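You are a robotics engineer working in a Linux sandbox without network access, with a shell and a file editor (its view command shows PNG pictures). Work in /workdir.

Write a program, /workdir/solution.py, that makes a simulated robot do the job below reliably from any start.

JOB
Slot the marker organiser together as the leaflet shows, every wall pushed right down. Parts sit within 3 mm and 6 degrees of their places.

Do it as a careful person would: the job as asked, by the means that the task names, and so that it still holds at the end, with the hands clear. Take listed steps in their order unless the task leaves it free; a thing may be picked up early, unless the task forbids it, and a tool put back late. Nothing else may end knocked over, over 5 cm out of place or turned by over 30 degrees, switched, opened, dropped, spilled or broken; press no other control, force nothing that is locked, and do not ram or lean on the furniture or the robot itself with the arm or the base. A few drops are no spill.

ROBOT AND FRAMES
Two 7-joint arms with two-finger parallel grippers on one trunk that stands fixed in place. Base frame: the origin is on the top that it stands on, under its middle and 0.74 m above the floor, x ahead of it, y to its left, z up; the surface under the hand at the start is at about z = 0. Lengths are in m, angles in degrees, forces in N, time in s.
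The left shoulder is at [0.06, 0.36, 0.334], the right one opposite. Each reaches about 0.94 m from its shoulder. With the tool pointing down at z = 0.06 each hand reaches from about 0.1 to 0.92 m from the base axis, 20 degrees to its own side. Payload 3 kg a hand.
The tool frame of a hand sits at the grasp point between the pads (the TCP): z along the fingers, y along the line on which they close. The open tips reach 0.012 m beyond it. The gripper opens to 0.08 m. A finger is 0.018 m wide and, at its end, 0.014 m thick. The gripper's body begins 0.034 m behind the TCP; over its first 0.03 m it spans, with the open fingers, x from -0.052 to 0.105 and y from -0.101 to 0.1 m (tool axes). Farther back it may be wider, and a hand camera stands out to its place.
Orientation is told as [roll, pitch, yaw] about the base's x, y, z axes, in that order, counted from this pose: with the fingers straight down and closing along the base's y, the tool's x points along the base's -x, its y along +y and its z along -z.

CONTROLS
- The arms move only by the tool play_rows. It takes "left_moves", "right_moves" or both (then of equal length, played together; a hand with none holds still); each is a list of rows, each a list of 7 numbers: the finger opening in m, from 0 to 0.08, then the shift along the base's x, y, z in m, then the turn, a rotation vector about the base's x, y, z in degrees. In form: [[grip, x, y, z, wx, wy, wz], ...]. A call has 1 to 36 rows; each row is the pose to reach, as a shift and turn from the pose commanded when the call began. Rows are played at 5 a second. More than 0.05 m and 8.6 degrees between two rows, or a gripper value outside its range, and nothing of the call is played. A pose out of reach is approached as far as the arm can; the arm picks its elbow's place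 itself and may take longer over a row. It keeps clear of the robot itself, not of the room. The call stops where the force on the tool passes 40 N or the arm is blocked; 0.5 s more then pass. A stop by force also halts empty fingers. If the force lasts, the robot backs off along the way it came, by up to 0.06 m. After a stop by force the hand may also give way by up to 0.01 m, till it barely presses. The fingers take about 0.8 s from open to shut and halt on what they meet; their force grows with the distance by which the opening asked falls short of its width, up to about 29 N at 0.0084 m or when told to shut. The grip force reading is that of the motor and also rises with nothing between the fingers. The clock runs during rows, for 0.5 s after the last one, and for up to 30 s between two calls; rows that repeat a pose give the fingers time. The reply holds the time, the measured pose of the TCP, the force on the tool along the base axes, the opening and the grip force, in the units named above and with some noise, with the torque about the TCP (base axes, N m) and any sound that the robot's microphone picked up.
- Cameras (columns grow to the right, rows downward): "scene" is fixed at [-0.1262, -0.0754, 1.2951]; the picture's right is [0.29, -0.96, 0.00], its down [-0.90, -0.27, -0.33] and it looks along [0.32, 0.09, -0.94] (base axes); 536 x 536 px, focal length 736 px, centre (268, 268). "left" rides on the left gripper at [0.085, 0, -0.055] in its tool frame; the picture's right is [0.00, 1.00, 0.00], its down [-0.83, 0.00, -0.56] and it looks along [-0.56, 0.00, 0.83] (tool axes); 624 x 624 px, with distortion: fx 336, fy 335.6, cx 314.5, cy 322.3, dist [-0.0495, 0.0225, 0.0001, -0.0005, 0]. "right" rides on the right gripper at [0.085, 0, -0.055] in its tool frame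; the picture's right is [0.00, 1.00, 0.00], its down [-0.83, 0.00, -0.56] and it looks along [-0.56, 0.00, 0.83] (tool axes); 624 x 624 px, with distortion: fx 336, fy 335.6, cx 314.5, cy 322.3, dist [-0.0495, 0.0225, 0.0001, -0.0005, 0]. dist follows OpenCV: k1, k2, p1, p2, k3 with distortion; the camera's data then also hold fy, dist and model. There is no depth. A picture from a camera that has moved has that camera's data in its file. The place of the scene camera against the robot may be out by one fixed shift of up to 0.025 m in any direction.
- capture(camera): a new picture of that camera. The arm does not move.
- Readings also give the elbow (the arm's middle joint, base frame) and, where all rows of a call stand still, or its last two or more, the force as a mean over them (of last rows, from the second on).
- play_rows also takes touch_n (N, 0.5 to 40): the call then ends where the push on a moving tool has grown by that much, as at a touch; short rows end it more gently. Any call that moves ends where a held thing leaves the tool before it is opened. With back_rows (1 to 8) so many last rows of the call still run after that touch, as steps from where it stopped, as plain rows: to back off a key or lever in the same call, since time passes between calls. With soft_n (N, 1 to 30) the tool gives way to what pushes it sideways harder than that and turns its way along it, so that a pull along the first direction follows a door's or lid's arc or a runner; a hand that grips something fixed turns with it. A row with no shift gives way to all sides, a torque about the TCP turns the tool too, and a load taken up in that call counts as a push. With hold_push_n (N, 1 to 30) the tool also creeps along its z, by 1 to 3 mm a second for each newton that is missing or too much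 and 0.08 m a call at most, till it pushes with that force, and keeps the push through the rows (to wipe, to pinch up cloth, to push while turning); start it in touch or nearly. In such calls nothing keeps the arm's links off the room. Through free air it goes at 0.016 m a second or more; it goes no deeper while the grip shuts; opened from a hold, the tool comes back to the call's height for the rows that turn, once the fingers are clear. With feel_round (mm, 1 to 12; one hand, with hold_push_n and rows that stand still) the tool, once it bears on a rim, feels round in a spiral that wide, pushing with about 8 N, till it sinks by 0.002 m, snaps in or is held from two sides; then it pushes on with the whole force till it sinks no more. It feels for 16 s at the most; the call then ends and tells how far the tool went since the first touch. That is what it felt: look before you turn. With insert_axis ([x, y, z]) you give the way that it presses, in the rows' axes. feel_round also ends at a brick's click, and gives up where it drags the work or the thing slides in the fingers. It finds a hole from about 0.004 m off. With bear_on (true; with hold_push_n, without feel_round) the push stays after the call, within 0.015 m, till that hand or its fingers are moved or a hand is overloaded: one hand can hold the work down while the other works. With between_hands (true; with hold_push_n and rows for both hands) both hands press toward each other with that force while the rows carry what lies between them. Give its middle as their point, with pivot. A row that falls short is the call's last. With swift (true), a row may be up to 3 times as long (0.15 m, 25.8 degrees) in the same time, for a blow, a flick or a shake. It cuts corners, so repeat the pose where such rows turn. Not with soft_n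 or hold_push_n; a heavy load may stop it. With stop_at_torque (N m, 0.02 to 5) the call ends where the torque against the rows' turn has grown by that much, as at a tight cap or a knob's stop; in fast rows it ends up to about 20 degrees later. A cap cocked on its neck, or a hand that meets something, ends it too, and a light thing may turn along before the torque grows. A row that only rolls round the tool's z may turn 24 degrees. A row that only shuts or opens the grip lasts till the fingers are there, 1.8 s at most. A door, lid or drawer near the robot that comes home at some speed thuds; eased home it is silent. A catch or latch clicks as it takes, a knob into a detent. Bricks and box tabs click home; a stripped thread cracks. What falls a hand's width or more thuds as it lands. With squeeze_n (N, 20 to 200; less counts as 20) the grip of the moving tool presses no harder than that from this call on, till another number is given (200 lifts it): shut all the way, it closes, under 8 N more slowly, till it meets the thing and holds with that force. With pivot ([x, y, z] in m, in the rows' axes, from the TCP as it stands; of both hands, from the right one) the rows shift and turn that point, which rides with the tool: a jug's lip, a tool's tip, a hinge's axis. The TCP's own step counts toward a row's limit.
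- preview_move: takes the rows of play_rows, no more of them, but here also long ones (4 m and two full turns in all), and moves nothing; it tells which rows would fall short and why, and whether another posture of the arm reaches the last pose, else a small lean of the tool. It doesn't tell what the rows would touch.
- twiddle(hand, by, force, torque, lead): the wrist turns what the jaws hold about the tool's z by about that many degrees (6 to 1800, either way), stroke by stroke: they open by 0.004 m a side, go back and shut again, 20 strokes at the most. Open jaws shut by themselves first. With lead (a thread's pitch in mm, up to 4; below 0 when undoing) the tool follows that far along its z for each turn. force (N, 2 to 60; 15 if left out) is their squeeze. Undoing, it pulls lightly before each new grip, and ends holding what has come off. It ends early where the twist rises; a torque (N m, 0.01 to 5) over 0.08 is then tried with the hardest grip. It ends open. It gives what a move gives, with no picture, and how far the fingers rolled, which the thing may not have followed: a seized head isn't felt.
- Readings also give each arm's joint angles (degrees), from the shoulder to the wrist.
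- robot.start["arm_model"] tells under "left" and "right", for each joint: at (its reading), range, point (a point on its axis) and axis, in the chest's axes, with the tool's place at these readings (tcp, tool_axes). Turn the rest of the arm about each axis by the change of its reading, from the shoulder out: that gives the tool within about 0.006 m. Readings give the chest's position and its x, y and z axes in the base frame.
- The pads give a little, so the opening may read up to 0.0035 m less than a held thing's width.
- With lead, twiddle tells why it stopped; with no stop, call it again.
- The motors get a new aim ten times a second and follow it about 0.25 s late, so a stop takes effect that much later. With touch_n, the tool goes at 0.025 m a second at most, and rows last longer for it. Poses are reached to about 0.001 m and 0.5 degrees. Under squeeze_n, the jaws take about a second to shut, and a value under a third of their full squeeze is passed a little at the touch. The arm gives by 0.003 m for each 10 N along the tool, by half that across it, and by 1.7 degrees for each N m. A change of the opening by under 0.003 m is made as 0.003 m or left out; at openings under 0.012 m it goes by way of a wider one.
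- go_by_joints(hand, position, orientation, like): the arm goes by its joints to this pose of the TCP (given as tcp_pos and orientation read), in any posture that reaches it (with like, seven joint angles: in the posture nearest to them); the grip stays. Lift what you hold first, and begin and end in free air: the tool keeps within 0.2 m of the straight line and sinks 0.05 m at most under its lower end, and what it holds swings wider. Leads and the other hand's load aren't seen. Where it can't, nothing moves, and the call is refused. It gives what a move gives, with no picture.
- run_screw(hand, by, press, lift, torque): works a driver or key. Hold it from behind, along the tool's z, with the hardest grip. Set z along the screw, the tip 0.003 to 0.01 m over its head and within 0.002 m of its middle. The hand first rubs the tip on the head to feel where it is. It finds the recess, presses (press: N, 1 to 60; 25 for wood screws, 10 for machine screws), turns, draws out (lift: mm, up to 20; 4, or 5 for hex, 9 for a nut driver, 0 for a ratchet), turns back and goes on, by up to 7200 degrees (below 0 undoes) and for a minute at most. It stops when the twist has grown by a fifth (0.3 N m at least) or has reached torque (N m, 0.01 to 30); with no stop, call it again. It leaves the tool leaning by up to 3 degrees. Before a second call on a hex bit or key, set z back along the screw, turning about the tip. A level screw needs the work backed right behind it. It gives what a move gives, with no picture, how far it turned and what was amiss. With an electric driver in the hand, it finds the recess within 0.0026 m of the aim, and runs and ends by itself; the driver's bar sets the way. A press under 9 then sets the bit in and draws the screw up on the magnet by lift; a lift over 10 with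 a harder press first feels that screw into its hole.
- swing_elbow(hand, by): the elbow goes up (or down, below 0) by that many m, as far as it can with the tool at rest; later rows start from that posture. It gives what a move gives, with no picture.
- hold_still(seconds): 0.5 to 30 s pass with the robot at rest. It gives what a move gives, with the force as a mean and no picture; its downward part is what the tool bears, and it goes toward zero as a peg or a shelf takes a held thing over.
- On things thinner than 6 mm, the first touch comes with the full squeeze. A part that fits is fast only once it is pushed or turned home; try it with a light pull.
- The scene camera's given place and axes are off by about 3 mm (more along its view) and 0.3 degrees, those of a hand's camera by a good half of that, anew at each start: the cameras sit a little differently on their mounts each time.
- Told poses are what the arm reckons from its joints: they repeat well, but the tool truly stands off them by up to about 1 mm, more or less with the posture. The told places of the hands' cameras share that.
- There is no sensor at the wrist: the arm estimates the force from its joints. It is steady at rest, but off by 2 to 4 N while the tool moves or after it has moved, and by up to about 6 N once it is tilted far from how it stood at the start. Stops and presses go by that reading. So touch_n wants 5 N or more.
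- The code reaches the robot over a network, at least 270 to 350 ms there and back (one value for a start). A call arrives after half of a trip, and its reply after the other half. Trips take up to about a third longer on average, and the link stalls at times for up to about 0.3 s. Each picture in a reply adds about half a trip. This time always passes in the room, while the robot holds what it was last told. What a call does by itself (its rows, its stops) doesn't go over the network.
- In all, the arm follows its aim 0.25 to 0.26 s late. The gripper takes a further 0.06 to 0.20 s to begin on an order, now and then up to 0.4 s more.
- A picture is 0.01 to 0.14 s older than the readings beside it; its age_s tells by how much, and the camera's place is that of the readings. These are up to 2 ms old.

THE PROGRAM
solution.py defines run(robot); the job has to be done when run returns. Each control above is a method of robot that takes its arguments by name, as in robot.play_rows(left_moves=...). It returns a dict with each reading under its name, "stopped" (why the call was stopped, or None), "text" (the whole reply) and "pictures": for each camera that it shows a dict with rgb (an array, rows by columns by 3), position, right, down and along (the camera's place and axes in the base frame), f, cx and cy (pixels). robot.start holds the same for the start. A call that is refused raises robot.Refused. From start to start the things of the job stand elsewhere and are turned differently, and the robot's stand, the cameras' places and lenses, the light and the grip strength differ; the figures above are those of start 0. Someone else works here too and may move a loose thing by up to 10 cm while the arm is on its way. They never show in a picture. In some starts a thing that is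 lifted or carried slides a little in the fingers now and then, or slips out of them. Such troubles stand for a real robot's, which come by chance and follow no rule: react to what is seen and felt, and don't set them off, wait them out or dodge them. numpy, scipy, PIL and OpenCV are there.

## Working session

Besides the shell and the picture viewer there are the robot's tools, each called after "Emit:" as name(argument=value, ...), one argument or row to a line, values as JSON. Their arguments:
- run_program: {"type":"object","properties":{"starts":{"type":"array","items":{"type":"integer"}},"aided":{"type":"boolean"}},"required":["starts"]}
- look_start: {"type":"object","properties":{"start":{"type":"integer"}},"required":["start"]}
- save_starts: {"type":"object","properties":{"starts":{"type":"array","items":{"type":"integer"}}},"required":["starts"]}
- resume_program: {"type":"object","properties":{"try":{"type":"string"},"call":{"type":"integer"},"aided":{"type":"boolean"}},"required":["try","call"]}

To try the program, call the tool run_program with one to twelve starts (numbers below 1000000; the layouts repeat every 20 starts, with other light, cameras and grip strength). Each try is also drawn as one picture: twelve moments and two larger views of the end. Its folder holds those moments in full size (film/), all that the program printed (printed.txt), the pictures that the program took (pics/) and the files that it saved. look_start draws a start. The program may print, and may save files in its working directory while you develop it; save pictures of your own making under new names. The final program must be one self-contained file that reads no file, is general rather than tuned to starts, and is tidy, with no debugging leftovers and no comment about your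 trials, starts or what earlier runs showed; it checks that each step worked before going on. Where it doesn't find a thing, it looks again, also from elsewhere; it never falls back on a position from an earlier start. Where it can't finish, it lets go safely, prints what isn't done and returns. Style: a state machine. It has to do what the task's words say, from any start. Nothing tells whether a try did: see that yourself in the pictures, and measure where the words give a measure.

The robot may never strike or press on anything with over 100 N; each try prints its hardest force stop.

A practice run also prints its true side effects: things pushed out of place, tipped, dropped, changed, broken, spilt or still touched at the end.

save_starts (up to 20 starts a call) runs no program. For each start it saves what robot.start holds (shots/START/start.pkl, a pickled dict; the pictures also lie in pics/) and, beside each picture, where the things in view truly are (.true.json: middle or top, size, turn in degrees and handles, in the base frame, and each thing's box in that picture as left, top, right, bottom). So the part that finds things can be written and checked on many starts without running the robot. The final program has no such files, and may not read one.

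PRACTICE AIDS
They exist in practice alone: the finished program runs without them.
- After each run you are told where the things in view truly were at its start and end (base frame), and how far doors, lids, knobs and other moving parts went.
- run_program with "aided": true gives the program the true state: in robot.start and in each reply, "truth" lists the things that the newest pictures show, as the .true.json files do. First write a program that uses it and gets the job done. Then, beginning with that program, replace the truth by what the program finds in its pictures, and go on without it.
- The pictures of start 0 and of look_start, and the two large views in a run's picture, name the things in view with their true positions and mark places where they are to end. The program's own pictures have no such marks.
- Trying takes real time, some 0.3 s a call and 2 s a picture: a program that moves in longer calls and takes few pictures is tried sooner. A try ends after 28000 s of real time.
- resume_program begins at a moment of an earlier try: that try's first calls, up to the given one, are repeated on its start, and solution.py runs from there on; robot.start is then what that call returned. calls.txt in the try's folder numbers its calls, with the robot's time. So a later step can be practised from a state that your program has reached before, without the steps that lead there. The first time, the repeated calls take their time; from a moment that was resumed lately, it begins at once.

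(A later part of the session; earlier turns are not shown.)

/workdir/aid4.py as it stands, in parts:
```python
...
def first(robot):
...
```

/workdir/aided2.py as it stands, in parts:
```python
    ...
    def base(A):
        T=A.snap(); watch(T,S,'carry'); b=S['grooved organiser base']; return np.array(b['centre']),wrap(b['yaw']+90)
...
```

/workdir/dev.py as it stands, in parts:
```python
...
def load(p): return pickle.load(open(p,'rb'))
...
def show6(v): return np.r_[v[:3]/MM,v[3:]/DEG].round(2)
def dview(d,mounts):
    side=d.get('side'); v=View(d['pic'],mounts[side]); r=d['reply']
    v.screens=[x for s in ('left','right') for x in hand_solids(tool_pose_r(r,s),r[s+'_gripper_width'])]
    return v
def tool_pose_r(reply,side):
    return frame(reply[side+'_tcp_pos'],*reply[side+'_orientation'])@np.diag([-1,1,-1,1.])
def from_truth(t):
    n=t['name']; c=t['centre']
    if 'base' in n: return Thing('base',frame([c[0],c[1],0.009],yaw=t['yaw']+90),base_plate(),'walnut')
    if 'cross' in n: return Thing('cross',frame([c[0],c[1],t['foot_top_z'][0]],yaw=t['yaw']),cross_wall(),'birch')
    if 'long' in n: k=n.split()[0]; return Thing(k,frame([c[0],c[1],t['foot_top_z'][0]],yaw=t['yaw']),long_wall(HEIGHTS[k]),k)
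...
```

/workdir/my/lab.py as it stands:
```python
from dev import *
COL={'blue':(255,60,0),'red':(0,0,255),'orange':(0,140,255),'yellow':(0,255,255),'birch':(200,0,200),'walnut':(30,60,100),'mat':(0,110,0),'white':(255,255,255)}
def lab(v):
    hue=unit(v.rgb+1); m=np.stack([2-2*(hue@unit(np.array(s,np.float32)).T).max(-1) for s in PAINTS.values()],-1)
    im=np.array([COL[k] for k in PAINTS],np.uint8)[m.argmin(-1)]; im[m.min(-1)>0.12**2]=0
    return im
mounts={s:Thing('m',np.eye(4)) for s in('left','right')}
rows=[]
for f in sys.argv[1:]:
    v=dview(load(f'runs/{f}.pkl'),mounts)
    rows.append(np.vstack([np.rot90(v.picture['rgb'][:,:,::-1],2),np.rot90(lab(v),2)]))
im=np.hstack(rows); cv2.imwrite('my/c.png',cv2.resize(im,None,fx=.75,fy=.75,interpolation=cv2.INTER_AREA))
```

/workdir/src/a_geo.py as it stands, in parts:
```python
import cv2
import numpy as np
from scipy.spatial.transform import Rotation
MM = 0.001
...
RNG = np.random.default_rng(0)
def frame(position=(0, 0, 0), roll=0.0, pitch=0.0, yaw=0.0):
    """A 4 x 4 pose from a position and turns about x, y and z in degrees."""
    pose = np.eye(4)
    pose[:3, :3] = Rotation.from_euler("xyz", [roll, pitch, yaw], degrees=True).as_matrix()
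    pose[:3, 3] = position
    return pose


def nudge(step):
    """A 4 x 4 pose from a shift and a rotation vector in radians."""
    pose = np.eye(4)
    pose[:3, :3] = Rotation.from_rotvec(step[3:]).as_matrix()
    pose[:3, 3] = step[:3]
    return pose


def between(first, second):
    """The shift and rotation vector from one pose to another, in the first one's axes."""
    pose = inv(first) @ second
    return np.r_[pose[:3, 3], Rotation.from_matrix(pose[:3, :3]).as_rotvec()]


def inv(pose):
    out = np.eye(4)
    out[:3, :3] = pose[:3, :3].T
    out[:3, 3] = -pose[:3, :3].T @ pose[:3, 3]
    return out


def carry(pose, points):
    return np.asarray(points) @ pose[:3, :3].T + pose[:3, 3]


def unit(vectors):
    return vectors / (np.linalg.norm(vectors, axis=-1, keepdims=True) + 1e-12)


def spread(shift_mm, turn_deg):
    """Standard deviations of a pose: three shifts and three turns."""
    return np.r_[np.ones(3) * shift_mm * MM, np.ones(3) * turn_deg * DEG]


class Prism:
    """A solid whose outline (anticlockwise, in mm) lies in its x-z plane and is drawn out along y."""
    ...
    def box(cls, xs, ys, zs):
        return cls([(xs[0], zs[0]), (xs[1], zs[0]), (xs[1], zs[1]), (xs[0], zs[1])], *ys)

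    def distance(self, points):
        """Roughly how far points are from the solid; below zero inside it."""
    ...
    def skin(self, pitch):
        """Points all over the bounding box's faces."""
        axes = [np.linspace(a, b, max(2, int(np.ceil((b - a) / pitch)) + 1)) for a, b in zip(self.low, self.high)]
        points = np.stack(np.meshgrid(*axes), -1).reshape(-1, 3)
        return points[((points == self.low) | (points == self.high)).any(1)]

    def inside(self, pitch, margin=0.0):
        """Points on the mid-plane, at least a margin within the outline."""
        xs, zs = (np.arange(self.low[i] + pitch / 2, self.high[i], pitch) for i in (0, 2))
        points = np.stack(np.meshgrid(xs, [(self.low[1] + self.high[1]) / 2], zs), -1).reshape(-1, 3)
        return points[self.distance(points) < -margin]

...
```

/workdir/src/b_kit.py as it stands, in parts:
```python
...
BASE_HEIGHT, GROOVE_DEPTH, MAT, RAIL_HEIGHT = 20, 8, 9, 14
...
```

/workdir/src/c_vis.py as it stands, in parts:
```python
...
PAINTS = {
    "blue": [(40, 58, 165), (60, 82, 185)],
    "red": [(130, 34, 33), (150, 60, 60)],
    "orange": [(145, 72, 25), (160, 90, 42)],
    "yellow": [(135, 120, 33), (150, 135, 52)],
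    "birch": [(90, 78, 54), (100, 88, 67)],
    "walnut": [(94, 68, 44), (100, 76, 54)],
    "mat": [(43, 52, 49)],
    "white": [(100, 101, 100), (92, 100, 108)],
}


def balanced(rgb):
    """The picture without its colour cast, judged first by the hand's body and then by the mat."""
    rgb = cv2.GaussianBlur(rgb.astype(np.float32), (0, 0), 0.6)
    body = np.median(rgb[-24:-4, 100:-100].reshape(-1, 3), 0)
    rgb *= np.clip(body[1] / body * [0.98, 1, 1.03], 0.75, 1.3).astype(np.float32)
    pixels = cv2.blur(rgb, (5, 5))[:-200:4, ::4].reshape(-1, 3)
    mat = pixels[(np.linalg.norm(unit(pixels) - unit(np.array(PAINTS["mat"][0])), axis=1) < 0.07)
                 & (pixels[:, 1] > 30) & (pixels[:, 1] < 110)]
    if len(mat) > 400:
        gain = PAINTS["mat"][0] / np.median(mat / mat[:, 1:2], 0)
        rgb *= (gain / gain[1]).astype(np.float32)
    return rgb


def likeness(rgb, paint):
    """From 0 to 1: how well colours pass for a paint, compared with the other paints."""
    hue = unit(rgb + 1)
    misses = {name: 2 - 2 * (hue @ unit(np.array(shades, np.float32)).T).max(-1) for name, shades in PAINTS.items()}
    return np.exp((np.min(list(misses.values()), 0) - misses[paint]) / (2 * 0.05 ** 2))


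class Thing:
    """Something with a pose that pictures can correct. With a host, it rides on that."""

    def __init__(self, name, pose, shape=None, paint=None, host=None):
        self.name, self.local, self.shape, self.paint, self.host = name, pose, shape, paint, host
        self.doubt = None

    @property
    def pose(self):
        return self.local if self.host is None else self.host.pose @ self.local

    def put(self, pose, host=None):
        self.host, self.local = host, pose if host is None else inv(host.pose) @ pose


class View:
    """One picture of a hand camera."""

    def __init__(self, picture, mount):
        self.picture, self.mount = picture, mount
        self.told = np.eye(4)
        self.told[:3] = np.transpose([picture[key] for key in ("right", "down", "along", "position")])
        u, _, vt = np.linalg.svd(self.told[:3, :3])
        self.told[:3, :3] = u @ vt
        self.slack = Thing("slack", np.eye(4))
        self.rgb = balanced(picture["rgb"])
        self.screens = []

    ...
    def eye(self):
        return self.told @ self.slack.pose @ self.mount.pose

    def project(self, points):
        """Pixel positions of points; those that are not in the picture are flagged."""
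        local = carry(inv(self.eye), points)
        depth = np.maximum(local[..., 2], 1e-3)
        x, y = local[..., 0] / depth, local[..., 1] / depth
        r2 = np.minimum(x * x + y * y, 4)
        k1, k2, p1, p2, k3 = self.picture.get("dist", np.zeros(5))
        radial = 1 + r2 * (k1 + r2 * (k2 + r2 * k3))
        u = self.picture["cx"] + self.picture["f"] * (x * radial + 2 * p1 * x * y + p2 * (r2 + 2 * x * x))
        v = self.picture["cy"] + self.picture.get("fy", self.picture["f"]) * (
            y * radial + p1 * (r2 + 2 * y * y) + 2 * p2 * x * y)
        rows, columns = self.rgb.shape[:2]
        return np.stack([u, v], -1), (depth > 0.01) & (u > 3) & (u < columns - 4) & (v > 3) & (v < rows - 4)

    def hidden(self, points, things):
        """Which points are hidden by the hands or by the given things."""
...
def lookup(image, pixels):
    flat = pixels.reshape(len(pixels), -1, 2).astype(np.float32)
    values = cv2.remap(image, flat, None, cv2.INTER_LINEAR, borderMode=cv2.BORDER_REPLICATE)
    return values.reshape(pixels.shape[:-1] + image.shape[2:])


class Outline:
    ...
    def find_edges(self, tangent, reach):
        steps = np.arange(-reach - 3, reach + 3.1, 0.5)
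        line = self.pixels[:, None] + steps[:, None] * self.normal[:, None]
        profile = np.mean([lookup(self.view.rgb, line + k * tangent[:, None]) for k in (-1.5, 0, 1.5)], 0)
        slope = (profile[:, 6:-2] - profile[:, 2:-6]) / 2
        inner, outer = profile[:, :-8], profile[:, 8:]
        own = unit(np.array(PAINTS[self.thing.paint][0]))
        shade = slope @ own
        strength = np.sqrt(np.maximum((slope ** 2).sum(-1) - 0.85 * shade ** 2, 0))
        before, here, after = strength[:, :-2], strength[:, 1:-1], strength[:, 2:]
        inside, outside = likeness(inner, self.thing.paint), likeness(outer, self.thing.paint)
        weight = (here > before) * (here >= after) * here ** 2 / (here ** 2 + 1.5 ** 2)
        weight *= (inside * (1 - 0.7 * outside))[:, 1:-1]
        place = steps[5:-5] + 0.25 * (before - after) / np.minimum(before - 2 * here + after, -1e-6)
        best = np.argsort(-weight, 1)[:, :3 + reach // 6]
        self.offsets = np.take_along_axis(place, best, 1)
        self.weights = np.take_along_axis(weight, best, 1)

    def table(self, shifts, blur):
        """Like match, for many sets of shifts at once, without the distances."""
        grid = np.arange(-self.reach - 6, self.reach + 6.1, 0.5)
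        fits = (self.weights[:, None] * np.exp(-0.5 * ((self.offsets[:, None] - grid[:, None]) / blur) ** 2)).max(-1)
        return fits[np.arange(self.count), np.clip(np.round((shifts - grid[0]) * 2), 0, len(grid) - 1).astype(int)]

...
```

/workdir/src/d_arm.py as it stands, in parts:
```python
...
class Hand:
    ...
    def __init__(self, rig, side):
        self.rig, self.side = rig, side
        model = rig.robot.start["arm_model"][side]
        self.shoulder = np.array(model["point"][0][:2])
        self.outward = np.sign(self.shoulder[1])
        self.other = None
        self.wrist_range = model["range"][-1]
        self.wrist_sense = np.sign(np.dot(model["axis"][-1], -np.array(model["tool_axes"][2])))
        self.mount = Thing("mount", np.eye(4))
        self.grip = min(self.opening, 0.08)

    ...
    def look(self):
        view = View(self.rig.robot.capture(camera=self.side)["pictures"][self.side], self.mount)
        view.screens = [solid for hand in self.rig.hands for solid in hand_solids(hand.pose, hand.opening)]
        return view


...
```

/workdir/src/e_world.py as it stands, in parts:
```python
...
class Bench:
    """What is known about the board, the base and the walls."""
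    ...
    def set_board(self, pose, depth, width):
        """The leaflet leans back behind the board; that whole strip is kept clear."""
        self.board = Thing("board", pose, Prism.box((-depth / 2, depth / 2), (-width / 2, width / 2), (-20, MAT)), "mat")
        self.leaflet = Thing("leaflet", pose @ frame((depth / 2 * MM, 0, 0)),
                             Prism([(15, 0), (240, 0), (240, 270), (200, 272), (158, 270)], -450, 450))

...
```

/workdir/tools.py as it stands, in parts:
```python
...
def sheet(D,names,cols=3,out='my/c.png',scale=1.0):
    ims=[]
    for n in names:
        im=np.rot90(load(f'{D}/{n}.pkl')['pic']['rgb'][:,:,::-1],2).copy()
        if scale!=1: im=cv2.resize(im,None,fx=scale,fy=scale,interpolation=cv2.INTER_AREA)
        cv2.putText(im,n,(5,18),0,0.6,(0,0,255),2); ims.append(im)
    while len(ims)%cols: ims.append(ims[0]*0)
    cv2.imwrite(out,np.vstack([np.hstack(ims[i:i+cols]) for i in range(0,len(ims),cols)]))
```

View /workdir/my/c.png

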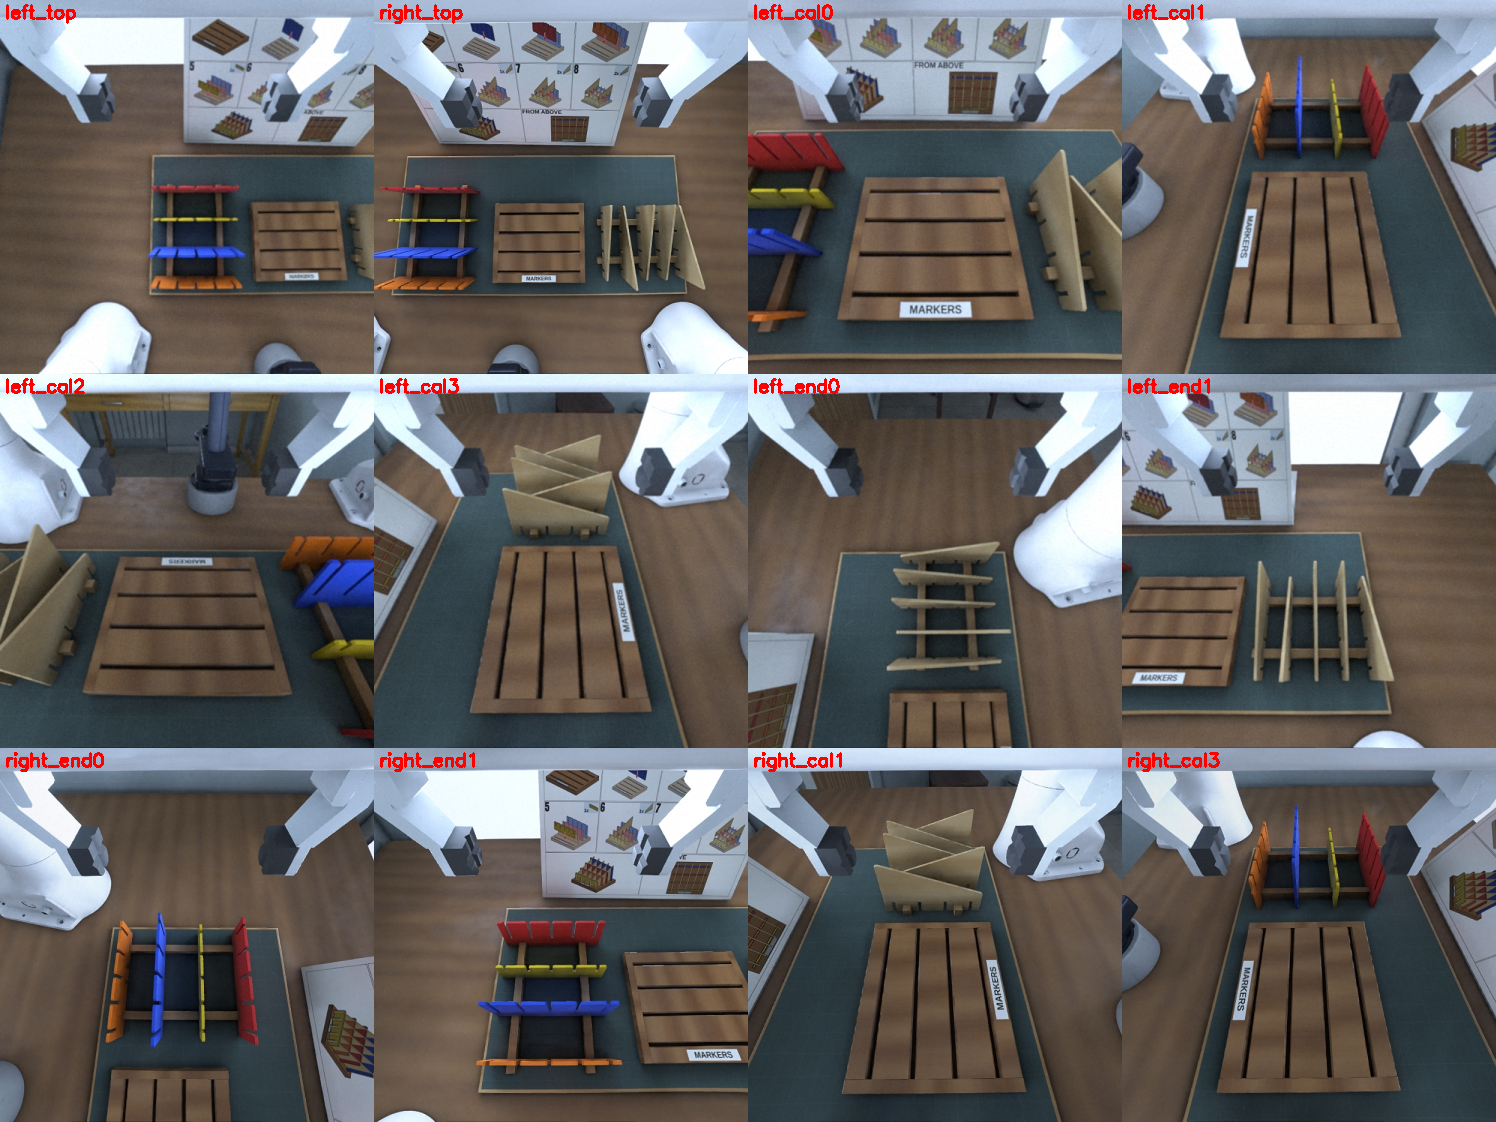

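```bash
cd /workdir; python3 - <<'EOF'
import re
s=open('src/c_vis.py').read()
old=s[s.index('def likeness'):s.index('class Thing')]
new='''def likeness(rgb):
    """For each paint, from 0 to 1: how well colours pass for it, compared with the other paints."""
    hue = unit(rgb + 1)
    misses = {name: 2 - 2 * (hue @ unit(np.array(shades, np.float32)).T).max(-1) for name, shades in PAINTS.items()}
    least = np.min(list(misses.values()), 0)
    return {name: np.exp((least - miss) / (2 * 0.05 ** 2)) for name, miss in misses.items()}


'''
s=s.replace(old,new)
s=s.replace("inside, outside = likeness(inner, self.thing.paint), likeness(outer, self.thing.paint)","inside, outside = likeness(inner)[self.thing.paint], likeness(outer)[self.thing.paint]")
s=s.replace('''    def project(self, points):
        """Pixel''','''    @functools.cached_property
    def shares(self):
        """Each paint's share of each pixel."""
        likes = likeness(self.rgb)
        total = sum(likes.values())
        return {paint: (like / total).astype(np.float16) for paint, like in likes.items()}

    def project(self, points):
        """Pixel''')
open('src/c_vis.py','w').write(s)
s=open('src/a_geo.py').read()
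s=s.replace("import cv2\n","import functools\nimport itertools\n\nimport cv2\n",1)
open('src/a_geo.py','w').write(s)
EOF
cat > src/f_find.py <<'EOF'


# ---------------------------------------------------------------- finding

def find_board(views):
    """The mat's pose, depth and width in mm, from its colour in a plan view of the table."""
    cell = 3 * MM
    xs, ys = np.meshgrid(np.arange(0.07, 0.8, cell), np.arange(-0.7, 0.7, cell), indexing="ij")
    plan = np.stack([xs, ys, np.full_like(xs, MAT * MM)], -1)
    mat, count = np.zeros(xs.shape), np.zeros(xs.shape)
    for view in views:
        pixels, seen = view.project(plan)
        mat += seen * lookup(view.shares["mat"].astype(np.float32), pixels)
        count += seen * lookup((view.shares["mat"] + view.shares["walnut"]).astype(np.float32), pixels)
    mask = cv2.morphologyEx(np.uint8(mat > 0.3 + 0.4 * count), cv2.MORPH_OPEN, np.ones((3, 3), np.uint8))
    parts, labels, stats, _ = cv2.connectedComponentsWithStats(mask)
    if parts < 2 or stats[1:, cv2.CC_STAT_AREA].max() * cell ** 2 < 0.03:
        return None
    points = plan[labels == 1 + stats[1:, cv2.CC_STAT_AREA].argmax()][:, :2]
    middle, size, angle = cv2.minAreaRect(np.float32(points / MM))
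    yaw = (angle + (0 if size[0] < size[1] else 90) + 90) % 180 - 90
    return frame((middle[0] * MM, middle[1] * MM, 0), yaw=yaw), min(size) + 12, max(size) + 12


class Space:
    """A grid of cells over the board, in which pictures vote for a paint."""

    CELL = 4 * MM

    def __init__(self, board, views):
        self.views = views
        corners = carry(board.pose, board.shape.skin(1))
        self.origin = np.r_[corners.min(0)[:2] - 0.12, 0]
        far = np.r_[corners.max(0)[:2] + [0.06, 0.12], 0.2]
        cells = np.stack(np.meshgrid(*[np.arange(a, b, self.CELL) for a, b in zip(self.origin, far)], indexing="ij"), -1)
        self.size, self.pixels = np.array(cells.shape[:3]), []
        for view in views:
            pixels, seen = view.project(cells)
            index = np.round(pixels).astype(np.int32) @ np.int32([1, view.rgb.shape[1]])
            self.pixels.append(np.where(seen, index, 0))
        self.count = 2 + sum(np.float32(index > 0) for index in self.pixels)

    def votes(self, paint, known=()):
        """A paint counts for a cell and the background against it. Pixels on known things do not count."""
        total = np.zeros(self.size, np.float32)
        for view, index in zip(self.views, self.pixels):
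            own, mat, walnut = (view.shares[name].astype(np.float32) for name in (paint, "mat", "walnut"))
            image = own - 1.5 * mat * (paint != "mat") - walnut * {"walnut": 0, "birch": 0.3}.get(paint, 1)
            for thing in known:
                pixels = view.project(carry(thing.pose, thing.shape.edges[:, 0]))[0].clip(-2000, 2000)
                covered = cv2.fillConvexPoly(np.zeros(image.shape, np.uint8), cv2.convexHull(np.int32(pixels)), 1)
                image[(cv2.dilate(covered, np.ones((3, 3), np.uint8)) > 0) & (image > 0)] = 0
            image = cv2.GaussianBlur(image, (0, 0), 1.2)
            image[0, 0] = 0
            total += image.ravel()[index]
        return total / self.count

    def score(self, terms, turns, places):
        """The mean vote at each term's points, summed over the terms, for many poses."""
        total = 0
        for points, votes in terms:
            moved = points @ turns.as_matrix().transpose(0, 2, 1) + places[:, None]
            cells = np.round((moved - self.origin) / self.CELL).astype(int)
            within = ((cells >= 0) & (cells < self.size)).all(-1)
            total += np.where(within, votes[tuple(np.moveaxis(cells.clip(0, self.size - 1), -1, 0))], -1).mean(1)
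        return total

    def best_poses(self, terms, upright, count=3000):
        """Poses with many votes, best first. They are sown where the first term's paint is and climb from there."""
        points, votes = terms[0]
        middle = points.mean(0)
        terms = [(points - middle, votes) for points, votes in terms]
        free = np.array([1, 1, 0, 0, 0, 1] if upright else [1] * 6)
        chance = np.maximum(votes, 0).ravel().astype(float) ** 4 + 1e-12
        cells = np.transpose(np.unravel_index(RNG.choice(chance.size, count, p=chance / chance.sum()), self.size))
        turns = Rotation.from_rotvec(RNG.uniform(-np.pi, np.pi, (count, 3)) * free[3:])
        places = self.origin + cells * self.CELL - turns.apply(terms[0][0][RNG.integers(len(points), size=count)]) / 2
        if upright:
            places[:, 2] = MAT * MM + middle[2]
        score = self.score(terms, turns, places)
        for size in (1, 0.7, 0.45, 0.25, 0.12):
            for _ in range(14):
                steps = RNG.normal(size=(len(score), 6)) * spread(14, 14) * free * size * RNG.random((len(score), 6))
                tried = Rotation.from_rotvec(steps[:, 3:]) * turns
                new = self.score(terms, tried, places + steps[:, :3])
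                steps *= (new > score)[:, None]
                turns, places = Rotation.from_rotvec(steps[:, 3:]) * turns, places + steps[:, :3]
                score = np.maximum(score, new)
            order = np.argsort(-score)[:len(score) // 2]
            turns, places, score = turns[order], places[order], score[order]
        return [nudge(np.r_[place, turn]) @ frame(-middle) for place, turn in zip(places, turns.as_rotvec())], score
EOF
cat > my/t_find.py <<'EOF'
from dev import *
def truthall(D):
    T={}
    for n in ('left_top','right_top'):
        for t in load(f'{D}/{n}.pkl')['truth']: T[(t['name'],tuple(t['centre']))]=t
    return list(T.values())
for D in sys.argv[1:]:
    mounts={s:Thing('m',np.eye(4)) for s in('left','right')}; V=lambda n:dview(load(f'{D}/{n}.pkl'),mounts)
    t0=time.time(); tops=[V('left_top'),V('right_top')]; B=Bench(); r=find_board(tops); B.set_board(*r); T=truthall(D)
    print(D,show6(between(np.eye(4),r[0])),r[1:],[t['centre'] for t in T if 'board' in t['name']])
    sp=Space(B.board,tops)
    top=np.array([(x,y,20) for x in range(-60,80,15) for y in range(-90,91,15)])*MM
    ring=Prism.box((-96,96),(-110,110),(0,1)).skin(12*MM); ring=ring[(ring[:,2]==0)&(B.base.shape.distance(ring)>8*MM)]
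    lab=B.label.shape.skin(8*MM)
    P,S=sp.best_poses([(top,sp.votes('walnut')),(ring,sp.votes('mat')),(lab,sp.votes('white'))],True)
    print('  base',show6(between(np.eye(4),P[0])),S[:3],round(time.time()-t0,1))
    views=tops+[V(f'{s}_{n}') for s in('left','right') for n in('cal0','cal1','cal2','cal3','end0','end1')]
    sp=Space(B.board,views); print('  space',round(time.time()-t0,1))
    known=[]
    for w in B.long_walls+B.cross_walls:
        P,S=sp.best_poses([(w.shape.inside(12*MM),sp.votes(w.paint,known if w.is_cross else ()))],True)
        w.put(P[0]); 
        if w.is_cross: known.append(w)
        print('  ',w.name,show6(between(np.eye(4),P[0]))[[0,1,5]],S[0].round(2),round(time.time()-t0,1))
EOF
PYTHONPATH=. python3 my/t_find.py runs/026_start2{0,1,5}
```

```text
Traceback (most recent call last):
  File "/workdir/my/t_find.py", line 1, in <module>
    from dev import *
  File "/workdir/dev.py", line 3, in <module>
    for f in sorted(glob.glob('/workdir/src/*.py')): exec(compile(open(f).read(),f,'exec'))
                                                     ~~~~^^^^^^^^^^^^^^^^^^^^^^^^^^^^^^^^^^
  File "/workdir/src/a_geo.py", line 4, in <module>
    import cv2
ModuleNotFoundError: No module named 'cv2'
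```

```bash
cd /workdir; echo $PYTHONPATH; PYTHONPATH=$PYTHONPATH:. python3 my/t_find.py runs/026_start2{0,1,5}
```

```text
runs/026_start20 [304.  50.   0.   0.   0.   0.] (312.0, 642.0) [[0.305, 0.05, 0.012]]
  base [261.92  51.58   9.     0.     0.    -0.03] [0.88 0.88 0.88] 2.6
  space 3.6
   blue [247.66 263.99 -90.99] 0.75 8.1
   red [372.71 272.52  88.28] 0.74 8.8
   orange [182.9  273.62 -90.11] 0.71 9.4
   yellow [312.71 270.    90.64] 0.68 10.0
   cross wall [270.18 -87.88  -0.9 ] 0.39 10.6
   cross wall [ 152.04 -166.63   88.98] 0.32 11.3
   cross wall [ 259.99 -165.54   -0.04] 0.29 11.9
   cross wall [ 183.7  -308.72   78.82] 0.28 12.5
   cross wall [ 76.56 127.41 141.19] 0.28 13.1
runs/026_start21 [305.5 -52.    0.    0.    0.    0. ] (309.0, 630.0) [[0.305, -0.05, 0.012]]
  base [265.61 -52.23   9.     0.     0.    -0.03] [0.77 0.77 0.77] 2.5
  space 3.4
   blue [249.95 170.    92.01] 0.69 7.8
   red [374.16 170.54 -91.05] 0.72 8.4
   orange [186.7  171.99 -88.49] 0.68 9.1
   yellow [310.81 163.99 -91.29] 0.58 9.6
   cross wall [ 273.97 -190.82   -1.8 ] 0.47 10.3
   cross wall [ 271.6  -270.68   -0.14] 0.39 10.9
   cross wall [ 255.95 -353.39  177.7 ] 0.36 11.6
   cross wall [  51.83 -117.86   74.78] 0.32 12.2
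   cross wall [  99.38 -168.86   24.85] 0.26 12.9
runs/026_start25 [356.5  92.    0.    0.    0.    0. ] (309.0, 528.0) [[0.355, 0.15, 0.012]]
  base [313.78 150.31   9.     0.     0.     0.73] [0.84 0.84 0.84] 2.4
  space 3.2
   blue [301.4  367.   -88.28] 0.67 7.5
   red [425.18 369.63 -91.24] 0.74 8.2
   orange [237.41 373.    89.04] 0.72 8.9
   yellow [365.65 368.97  88.27] 0.6 9.5
   cross wall [320.39 -69.07   0.19] 0.43 10.1
   cross wall [319.7   11.16  -0.98] 0.42 10.7
   cross wall [ 302.97 -152.97 -178.21] 0.39 11.3
   cross wall [303.86 -28.62 179.46] 0.29 11.9
   cross wall [ 316.37 -107.18    0.07] 0.26 12.5
```

```bash
cd /workdir; python3 my/lab.py 026_start20/right_top 026_start20/left_end0 026_start25/left_top
```

```text
(no output)
```

View /workdir/my/c.png

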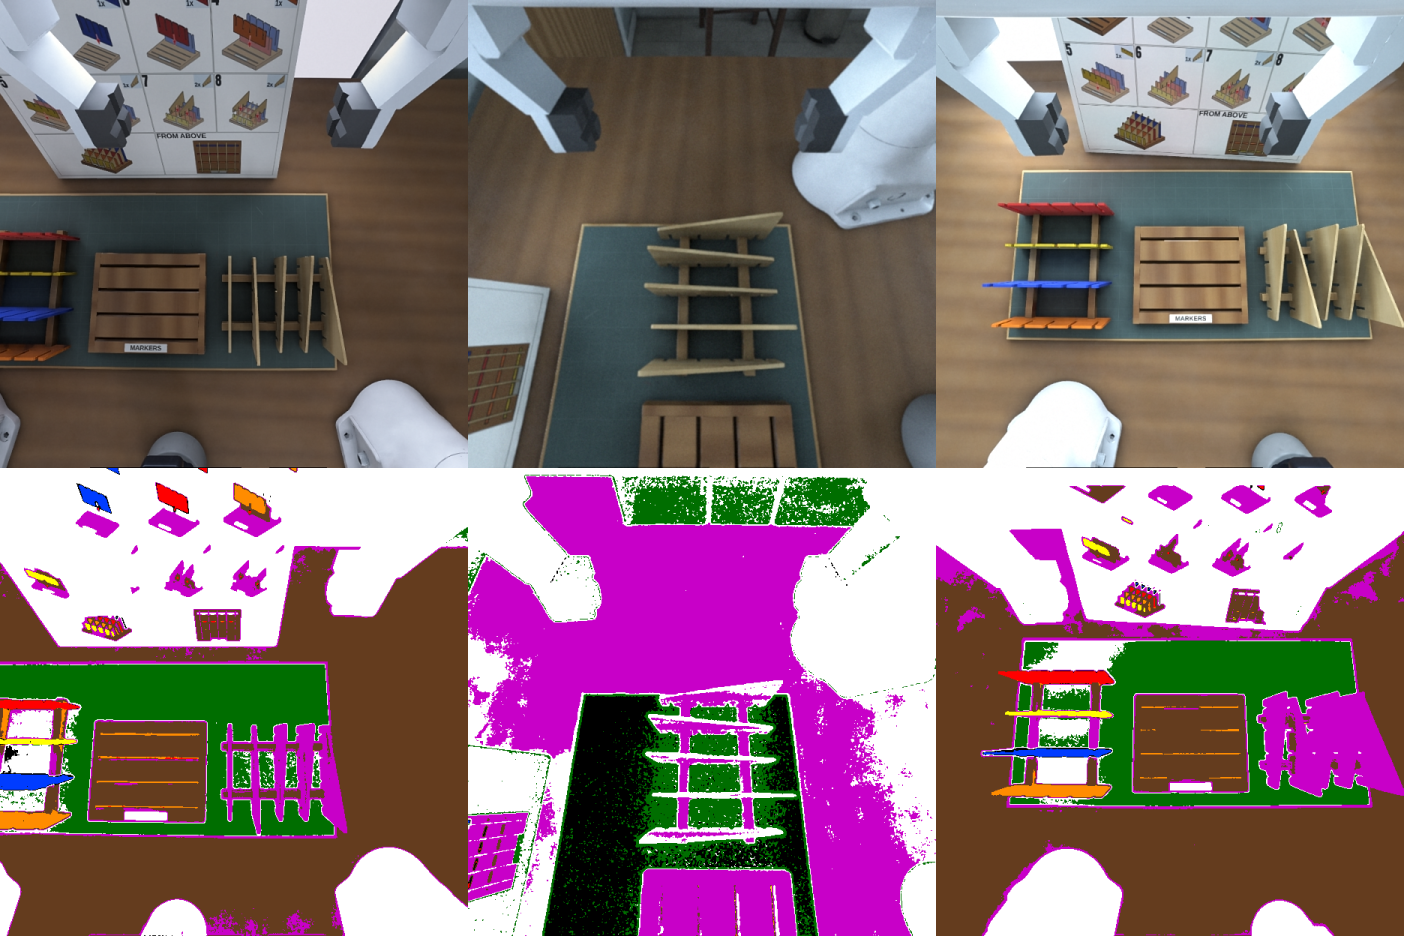

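```bash
cd /workdir; cat > my/t_cast.py <<'EOF'
from dev import *
for D in sorted(glob.glob('runs/026_*')):
    mounts={s:Thing('m',np.eye(4)) for s in('left','right')}
    b=[t['centre'] for t in load(f'{D}/left_top.pkl')['truth'] if 'base' in t['name']][0]
    g=lambda xs,ys,z:np.array([(b[0]+x,b[1]+y,z) for x in np.linspace(*xs,8) for y in np.linspace(*ys,20)])
    regs={'mat':np.vstack([g((.11,.18),(-.3,.1),.009),g((-.108,-.095),(-.1,.1),.009)]),'base':g((-.05,.05),(-.09,.09),.029),'table':g((-.17,-.13),(-.15,.15),0)}
    for s in('left','right'):
        out={k:[] for k in list(regs)+['fing']}
        for n in('top','cal0','cal1','cal2','cal3','end0','end1'):
            d=load(f'{D}/{s}_{n}.pkl'); v=dview(d,mounts); raw=cv2.blur(d['pic']['rgb'].astype(np.float32),(5,5))
            regs['fing']=carry(tool_pose_r(d['reply'],s),[(0.011,y*sg,z) for sg in(1,-1) for y,z in((.058,-.02),(.06,-.024),(.056,-.016))])
            for k,P in regs.items():
                uv,ok=v.project(P)
                if ok.sum()>3: c=np.median(lookup(raw,uv[ok]).reshape(-1,3),0); out[k].append([c[0]/c[1],c[2]/c[1],c[1]])
        print(D[-2:],s[0],int(d['pic']['f']),' | '.join(f"{k} {np.mean(o,0)[0]:.2f}±{np.std(o,0)[0]:.2f} {np.mean(o,0)[1]:.2f}±{np.std(o,0)[1]:.2f} g{np.min(o,0)[2]:.0f}-{np.max(o,0)[2]:.0f}" for k,o in out.items()))
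EOF
python3 my/t_cast.py
```

```text
20 l 336 mat 0.75±0.02 1.04±0.02 g51-68 | base 1.26±0.01 0.77±0.01 g64-84 | table 1.19±0.01 0.81±0.01 g62-73 | fing 0.88±0.01 1.10±0.01 g137-207
20 r 336 mat 0.82±0.04 1.03±0.03 g43-52 | base 1.35±0.01 0.75±0.01 g55-64 | table 1.29±0.01 0.80±0.01 g55-62 | fing 0.94±0.00 1.09±0.01 g123-182
21 l 336 mat 0.77±0.03 1.09±0.02 g59-73 | base 1.25±0.00 0.79±0.01 g74-95 | table 1.19±0.01 0.85±0.02 g71-91 | fing 0.90±0.03 1.11±0.05 g121-252
21 r 336 mat 0.76±0.01 1.10±0.02 g51-64 | base 1.27±0.01 0.79±0.01 g69-84 | table 1.20±0.02 0.84±0.02 g68-79 | fing 0.89±0.01 1.12±0.05 g166-252
22 l 336 mat 0.77±0.07 1.05±0.05 g72-109 | base 1.21±0.02 0.78±0.02 g92-134 | table 1.17±0.00 0.82±0.01 g77-113 | fing 0.89±0.03 1.09±0.05 g134-247
22 r 336 mat 0.80±0.04 1.05±0.02 g80-100 | base 1.28±0.02 0.76±0.02 g103-120 | table 1.23±0.01 0.79±0.01 g92-105 | fing 0.93±0.03 1.07±0.03 g157-255
25 l 336 mat 0.77±0.03 1.03±0.02 g72-103 | base 1.25±0.01 0.74±0.01 g95-127 | table 1.20±0.00 0.78±0.00 g87-120 | fing 0.91±0.02 1.06±0.03 g165-248
25 r 336 mat 0.75±0.02 1.04±0.02 g71-97 | base 1.23±0.01 0.75±0.01 g90-129 | table 1.18±0.00 0.79±0.00 g82-111 | fing 0.89±0.02 1.08±0.02 g165-244
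27 l 336 mat 0.78±0.02 1.04±0.02 g77-99 | base 1.28±0.02 0.74±0.02 g100-119 | table 1.23±0.01 0.78±0.01 g89-112 | fing 0.92±0.03 1.07±0.03 g155-255
27 r 336 mat 0.82±0.03 1.03±0.02 g69-91 | base 1.33±0.02 0.74±0.01 g90-114 | table 1.27±0.00 0.78±0.01 g81-100 | fing 0.94±0.01 1.07±0.02 g140-234
29 l 336 mat 0.76±0.03 1.09±0.01 g61-93 | base 1.24±0.02 0.78±0.01 g80-119 | table 1.18±0.01 0.83±0.01 g76-108 | fing 0.89±0.02 1.10±0.04 g160-235
29 r 336 mat 0.75±0.02 1.10±0.01 g69-95 | base 1.23±0.01 0.79±0.01 g93-127 | table 1.18±0.01 0.83±0.01 g85-111 | fing 0.88±0.01 1.11±0.04 g146-250
```

```bash
cd /workdir; python3 - <<'EOF'
s=open('src/c_vis.py').read()
old=s[s.index('def balanced'):s.index('def likeness')]
s=s.replace(old,'')
s=s.replace('''    def __init__(self, picture, mount):
        self.picture, self.mount = picture, mount
''','''    def __init__(self, picture, mount, tint):
        self.picture, self.mount = picture, mount
''')
s=s.replace('''self.rgb = balanced(picture["rgb"])''','''self.rgb = cv2.GaussianBlur(np.float32(picture["rgb"] * tint), (0, 0), 0.6)''')
s=s.replace('''    "white": [(100, 101, 100), (92, 100, 108)],
}
''','''    "white": [(100, 101, 100), (92, 100, 108)],
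}
DAYLIGHT = np.array([1.07, 1, 0.9])
''')
open('src/c_vis.py','w').write(s)
s=open('src/d_arm.py').read()
s=s.replace('''self.mount = Thing("mount", np.eye(4))
''','''self.mount, self.tint = Thing("mount", np.eye(4)), DAYLIGHT
''').replace("[self.side], self.mount)","[self.side], self.mount, self.tint)")
open('src/d_arm.py','w').write(s)
s=open('src/f_find.py').read()
s=s.replace('''    parts, labels''','''    mask = cv2.morphologyEx(mask, cv2.MORPH_CLOSE, np.ones((13, 13), np.uint8))
    parts, labels''')
s=s.replace('''class Space:''','''def colour_cast(view, board):
    """The gains that give the mat its own colour in a view."""
    pixels, seen = view.project(carry(board.pose, board.shape.skin(10 * MM)))
    colours = lookup(cv2.blur(view.rgb, (5, 5)), pixels[seen])
    colours = colours[likeness(colours)["mat"] > 0.9]
    if len(colours) < 100:
        return np.ones(3)
    gains = PAINTS["mat"][0] / np.median(colours / colours[:, 1:2], 0)
    return gains / gains[1]


class Space:''')
open('src/f_find.py','w').write(s)
s=open('dev.py').read()
s=s.replace("v=View(d['pic'],mounts[side])","v=View(d['pic'],mounts[side],getattr(mounts[side],'tint',DAYLIGHT))")
s+='''
def setup(D):
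    mounts={s:Thing('m',np.eye(4)) for s in('left','right')}; V=lambda n:dview(load(f'{D}/{n}.pkl'),mounts)
    B=Bench(); tops=[V('left_top'),V('right_top')]; B.set_board(*find_board(tops))
    for v in tops: v.mount.tint=DAYLIGHT*colour_cast(v,B.board)
    T={}
    for n in ('left_top','right_top'):
        for t in load(f'{D}/{n}.pkl')['truth']: T[(t['name'],tuple(t['centre']))]=t
    return B,mounts,V,list(T.values())
'''
open('dev.py','w').write(s)
EOF
cat > my/t_hue.py <<'EOF'
from dev import *
C={}
for D in sorted(glob.glob('runs/026_*')):
    B,mounts,V,T=setup(D); print(D,show6(between(np.eye(4),B.board.pose)),B.board.shape.high*2,[m.tint for m in mounts.values()])
    things=[from_truth(t) for t in T if 'wall' in t['name'] or 'base' in t['name']]
    b=[t for t in things if t.name=='base'][0].pose[:3,3]
    for s in('left','right'):
      for n in('top','cal0','cal1','cal2','cal3','end0','end1'):
        v=V(f'{s}_{n}'); im=cv2.blur(v.rgb,(3,3))
        sets=[]
        for t in things:
            if t.name=='base': P=np.array([(x,y,20) for x in(-40,0,40) for y in range(-80,81,8)])*MM
            else:
                side=carry(inv(t.pose),v.eye[:3,3])[1]
                if abs(side)<0.08: continue
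                P=t.shape.inside(8*MM,5*MM); P=P[P[:,2]>0.025]+[0,0.002*np.sign(side),0]
            sets.append((t.paint,carry(t.pose,P)))
        sets.append(('table',np.array([(b[0]+x,b[1]+y,0) for x in(-.16,-.14) for y in np.linspace(-.15,.15,30)])))
        sets.append(('mat',np.array([(b[0]+x,b[1]+y,0.009) for x in(.13,.15,.17) for y in np.linspace(-.29,.29,30)])))
        for k,P in sets:
            uv,ok=v.project(P); ok&=~v.hidden(P,things)
            if ok.any(): c=lookup(im,uv[ok]).reshape(-1,3); C.setdefault(k,[]).append(c)
for k,c in C.items():
    c=np.vstack(c); r=c/c[:,1:2]; L=likeness(c); tot=sum(L.values())
    print(k,len(c),'R/G',np.percentile(r[:,0],[5,25,50,75,95]),'B/G',np.percentile(r[:,2],[5,25,50,75,95]),{p:round(float((l/tot).mean()),2) for p,l in L.items() if (l/tot).mean()>.02})
EOF
python3 my/t_hue.py
```

```text
runs/026_start20 [304.  50.   0.   0.   0.   0.] [0.31 0.64 0.02] [array([1.1 , 1.  , 0.89]), array([1.02, 1.  , 0.9 ])]
runs/026_start21 [368.5 -52.    0.    0.    0.    0. ] [0.43 0.64 0.02] [array([1.08, 1.  , 0.85]), array([1.09, 1.  , 0.86])]
runs/026_start22 [356.5   0.5   0.    0.    0.    0. ] [0.31 0.64 0.02] [array([1.11, 1.  , 0.86]), array([1.05, 1.  , 0.89])]
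runs/026_start25 [503.5 149.    0.    0.    0.    0. ] [0.6  0.64 0.02] [array([1.08, 1.  , 0.91]), array([1.11, 1.  , 0.9 ])]
runs/026_start27 [356.5  98.    0.    0.    0.    0. ] [0.31 0.64 0.02] [array([1.07, 1.  , 0.89]), array([1.03, 1.  , 0.9 ])]
runs/026_start29 [502. -49.   0.   0.   0.   0.] [0.61 0.64 0.02] [array([1.1 , 1.  , 0.86]), array([1.1 , 1.  , 0.86])]
walnut 4694 R/G [1.29 1.32 1.35 1.37 1.41] B/G [0.63 0.65 0.67 0.69 0.72] {'birch': 0.22, 'walnut': 0.77}
table 3210 R/G [1.27 1.29 1.3  1.31 1.33] B/G [0.69 0.7  0.71 0.72 0.74] {'birch': 0.36, 'walnut': 0.64}
mat 4214 R/G [0.81 0.81 0.82 0.83 0.93] B/G [0.93 0.94 0.94 0.95 0.95] {'mat': 0.64, 'white': 0.34}
```

```bash
cd /workdir; python3 - <<'EOF'
s=open('src/c_vis.py').read()
s=s.replace("likes = likeness(self.rgb)","likes = {paint: like ** 4 for paint, like in likeness(self.rgb).items()}")
open('src/c_vis.py','w').write(s)
s=open('my/t_hue.py').read()
s=s.replace("P=t.shape.inside(8*MM,5*MM);","P=t.shape.inside(8*MM); P=P[np.all([t.shape.distance(P+d)<0 for d in np.array([X,-X,Z,-Z])*.005],0)];").replace("L=likeness(c);","L={p:l**4 for p,l in likeness(c).items()};")
open('my/t_hue.py','w').write(s)
EOF
python3 my/t_hue.py
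```

```text
runs/026_start20 [304.  50.   0.   0.   0.   0.] [0.31 0.64 0.02] [array([1.1 , 1.  , 0.89]), array([1.02, 1.  , 0.9 ])]
runs/026_start21 [305.5 -50.5   0.    0.    0.    0. ] [0.31 0.64 0.02] [array([1.08, 1.  , 0.85]), array([1.08, 1.  , 0.86])]
runs/026_start22 [356.5   0.5   0.    0.    0.    0. ] [0.31 0.64 0.02] [array([1.11, 1.  , 0.86]), array([1.05, 1.  , 0.89])]
runs/026_start25 [355. 149.   0.   0.   0.   0.] [0.31 0.64 0.02] [array([1.08, 1.  , 0.91]), array([1.11, 1.  , 0.9 ])]
runs/026_start27 [356.5  98.    0.    0.    0.    0. ] [0.31 0.64 0.02] [array([1.07, 1.  , 0.89]), array([1.03, 1.  , 0.9 ])]
runs/026_start29 [353.5 -47.5   0.    0.    0.    0. ] [0.31 0.64 0.02] [array([1.1 , 1.  , 0.86]), array([1.1 , 1.  , 0.86])]
orange 1173 R/G [1.89 1.95 1.99 2.03 2.1 ] B/G [0.24 0.28 0.33 0.39 0.47] {'orange': 0.99}
birch 9839 R/G [1.14 1.17 1.18 1.21 1.25] B/G [0.63 0.66 0.68 0.7  0.71] {'birch': 0.75, 'walnut': 0.25}
walnut 4694 R/G [1.29 1.32 1.35 1.37 1.41] B/G [0.63 0.65 0.67 0.69 0.72] {'birch': 0.03, 'walnut': 0.97}
table 3210 R/G [1.27 1.29 1.3  1.31 1.33] B/G [0.69 0.7  0.71 0.72 0.74] {'birch': 0.11, 'walnut': 0.89}
mat 4214 R/G [0.81 0.81 0.82 0.83 0.93] B/G [0.93 0.94 0.94 0.95 0.95] {'mat': 0.88, 'white': 0.11}
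yellow 335 R/G [1.07 1.1  1.12 1.13 1.15] B/G [0.25 0.32 0.36 0.4  0.43] {'yellow': 1.0}
red 2578 R/G [2.94 3.29 3.6  4.12 4.54] B/G [0.7  0.79 0.86 0.93 0.99] {'red': 1.0}
blue 432 R/G [0.54 0.57 0.59 0.61 0.63] B/G [2.35 2.47 2.53 2.59 2.74] {'blue': 1.0}
```

```bash
cd /workdir; python3 - <<'EOF'
s=open('src/c_vis.py').read()
s=s.replace('"birch": [(90, 78, 54), (100, 88, 67)]','"birch": [(100, 84, 55), (100, 87, 62)]').replace('"walnut": [(94, 68, 44), (100, 76, 54)]','"walnut": [(94, 69, 46), (100, 77, 55)]')
open('src/c_vis.py','w').write(s)
s=open('src/f_find.py').read()
s=s.replace('''- walnut * {"walnut": 0, "birch": 0.3}.get(paint, 1)''','''- walnut * {"walnut": 0, "birch": 0.6}.get(paint, 1)''')
open('src/f_find.py','w').write(s)
s=open('my/t_find.py').read()
a=s.index("    mounts="); b=s.index("    sp=Space(B.board,tops)")
s=s[:a]+"    t0=time.time(); B,mounts,V,T=setup(D); tops=[V('left_top'),V('right_top')]; print(D,[t['centre'] for t in T if 'base' in t['name']])\n"+s[b:]
s=s.replace("B.long_walls+B.cross_walls","B.cross_walls")
open('my/t_find.py','w').write(s)
EOF
python3 my/t_find.py runs/026_start2*
```

```text
runs/026_start20 [[0.265, 0.05, 0.019]]
  base [261.82  51.61   9.     0.     0.     0.09] [1.27 1.27 1.27] 3.7
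  space 4.8
   cross wall [269.66 -86.    -0.02] 0.51 10.3
   cross wall [ 265.36 -166.81   -0.15] 0.42 10.9
   cross wall [ 257.42 -249.16  179.82] 0.36 11.5
   cross wall [ 254.56 -127.55 -179.47] 0.27 12.1
   cross wall [ 274.26 -209.68    0.93] 0.25 12.7
runs/026_start21 [[0.265, -0.05, 0.019]]
  base [265.73 -51.5    9.     0.     0.    -0.17] [1.13 1.13 1.13] 3.7
  space 5.3
   cross wall [ 272.17 -189.99    1.72] 0.62 10.5
   cross wall [ 255.98 -350.9   177.6 ] 0.54 11.1
   cross wall [ 266.33 -271.07    0.52] 0.49 11.8
   cross wall [ 266.65 -312.63   -2.05] 0.35 12.4
   cross wall [ 257.57 -230.91  178.91] 0.32 13.1
runs/026_start22 [[0.315, 0.0, 0.019]]
  base [313.38  -1.84   9.     0.     0.    -0.78] [1.19 1.19 1.19] 3.5
  space 4.3
   cross wall [ 323.47 -218.1    -0.56] 0.64 9.6
   cross wall [ 319.65 -138.67   -0.88] 0.61 10.2
   cross wall [507.16 148.43  88.32] 0.55 10.9
   cross wall [ 306.99 -300.04  178.72] 0.52 11.4
   cross wall [569.31 190.   -89.8 ] 0.41 12.1
runs/026_start25 [[0.315, 0.15, 0.019]]
  base [314.2  150.21   9.     0.     0.     0.55] [1.18 1.18 1.18] 3.5
  space 4.4
   cross wall [318.    12.41   0.85] 0.61 9.7
   cross wall [320.42 -67.99  -1.2 ] 0.58 10.3
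   cross wall [ 304.01 -151.26  177.94] 0.54 10.9
   cross wall [ 307.26  -29.2  -179.38] 0.37 11.5
   cross wall [ 325.2  -109.53   -0.47] 0.36 12.1
runs/026_start27 [[0.315, 0.1, 0.019]]
  base [313.33  96.7    9.     0.     0.    -0.41] [1.17 1.17 1.17] 3.4
  space 4.5
   cross wall [ 321.31 -120.6    -0.8 ] 0.6 9.9
   cross wall [319.76 -38.48  -1.29] 0.54 10.5
   cross wall [ 306.42 -199.24  179.21] 0.52 11.1
   cross wall [504.09 -98.99 -87.46] 0.42 11.7
   cross wall [ 320.51 -161.59   -0.29] 0.35 12.3
runs/026_start29 [[0.315, -0.05, 0.019]]
  base [311.01 -48.47   9.     0.     0.    -0.07] [1.11 1.11 1.11] 3.4
  space 4.4
   cross wall [ 320.06 -186.57    0.53] 0.6 9.7
   cross wall [ 320.96 -268.57   -1.62] 0.52 10.3
   cross wall [ 303.99 -349.52  178.89] 0.48 10.9
   cross wall [ 304.   -227.13  178.62] 0.37 11.5
   cross wall [ 326.   -311.04    0.58] 0.34 12.2
```

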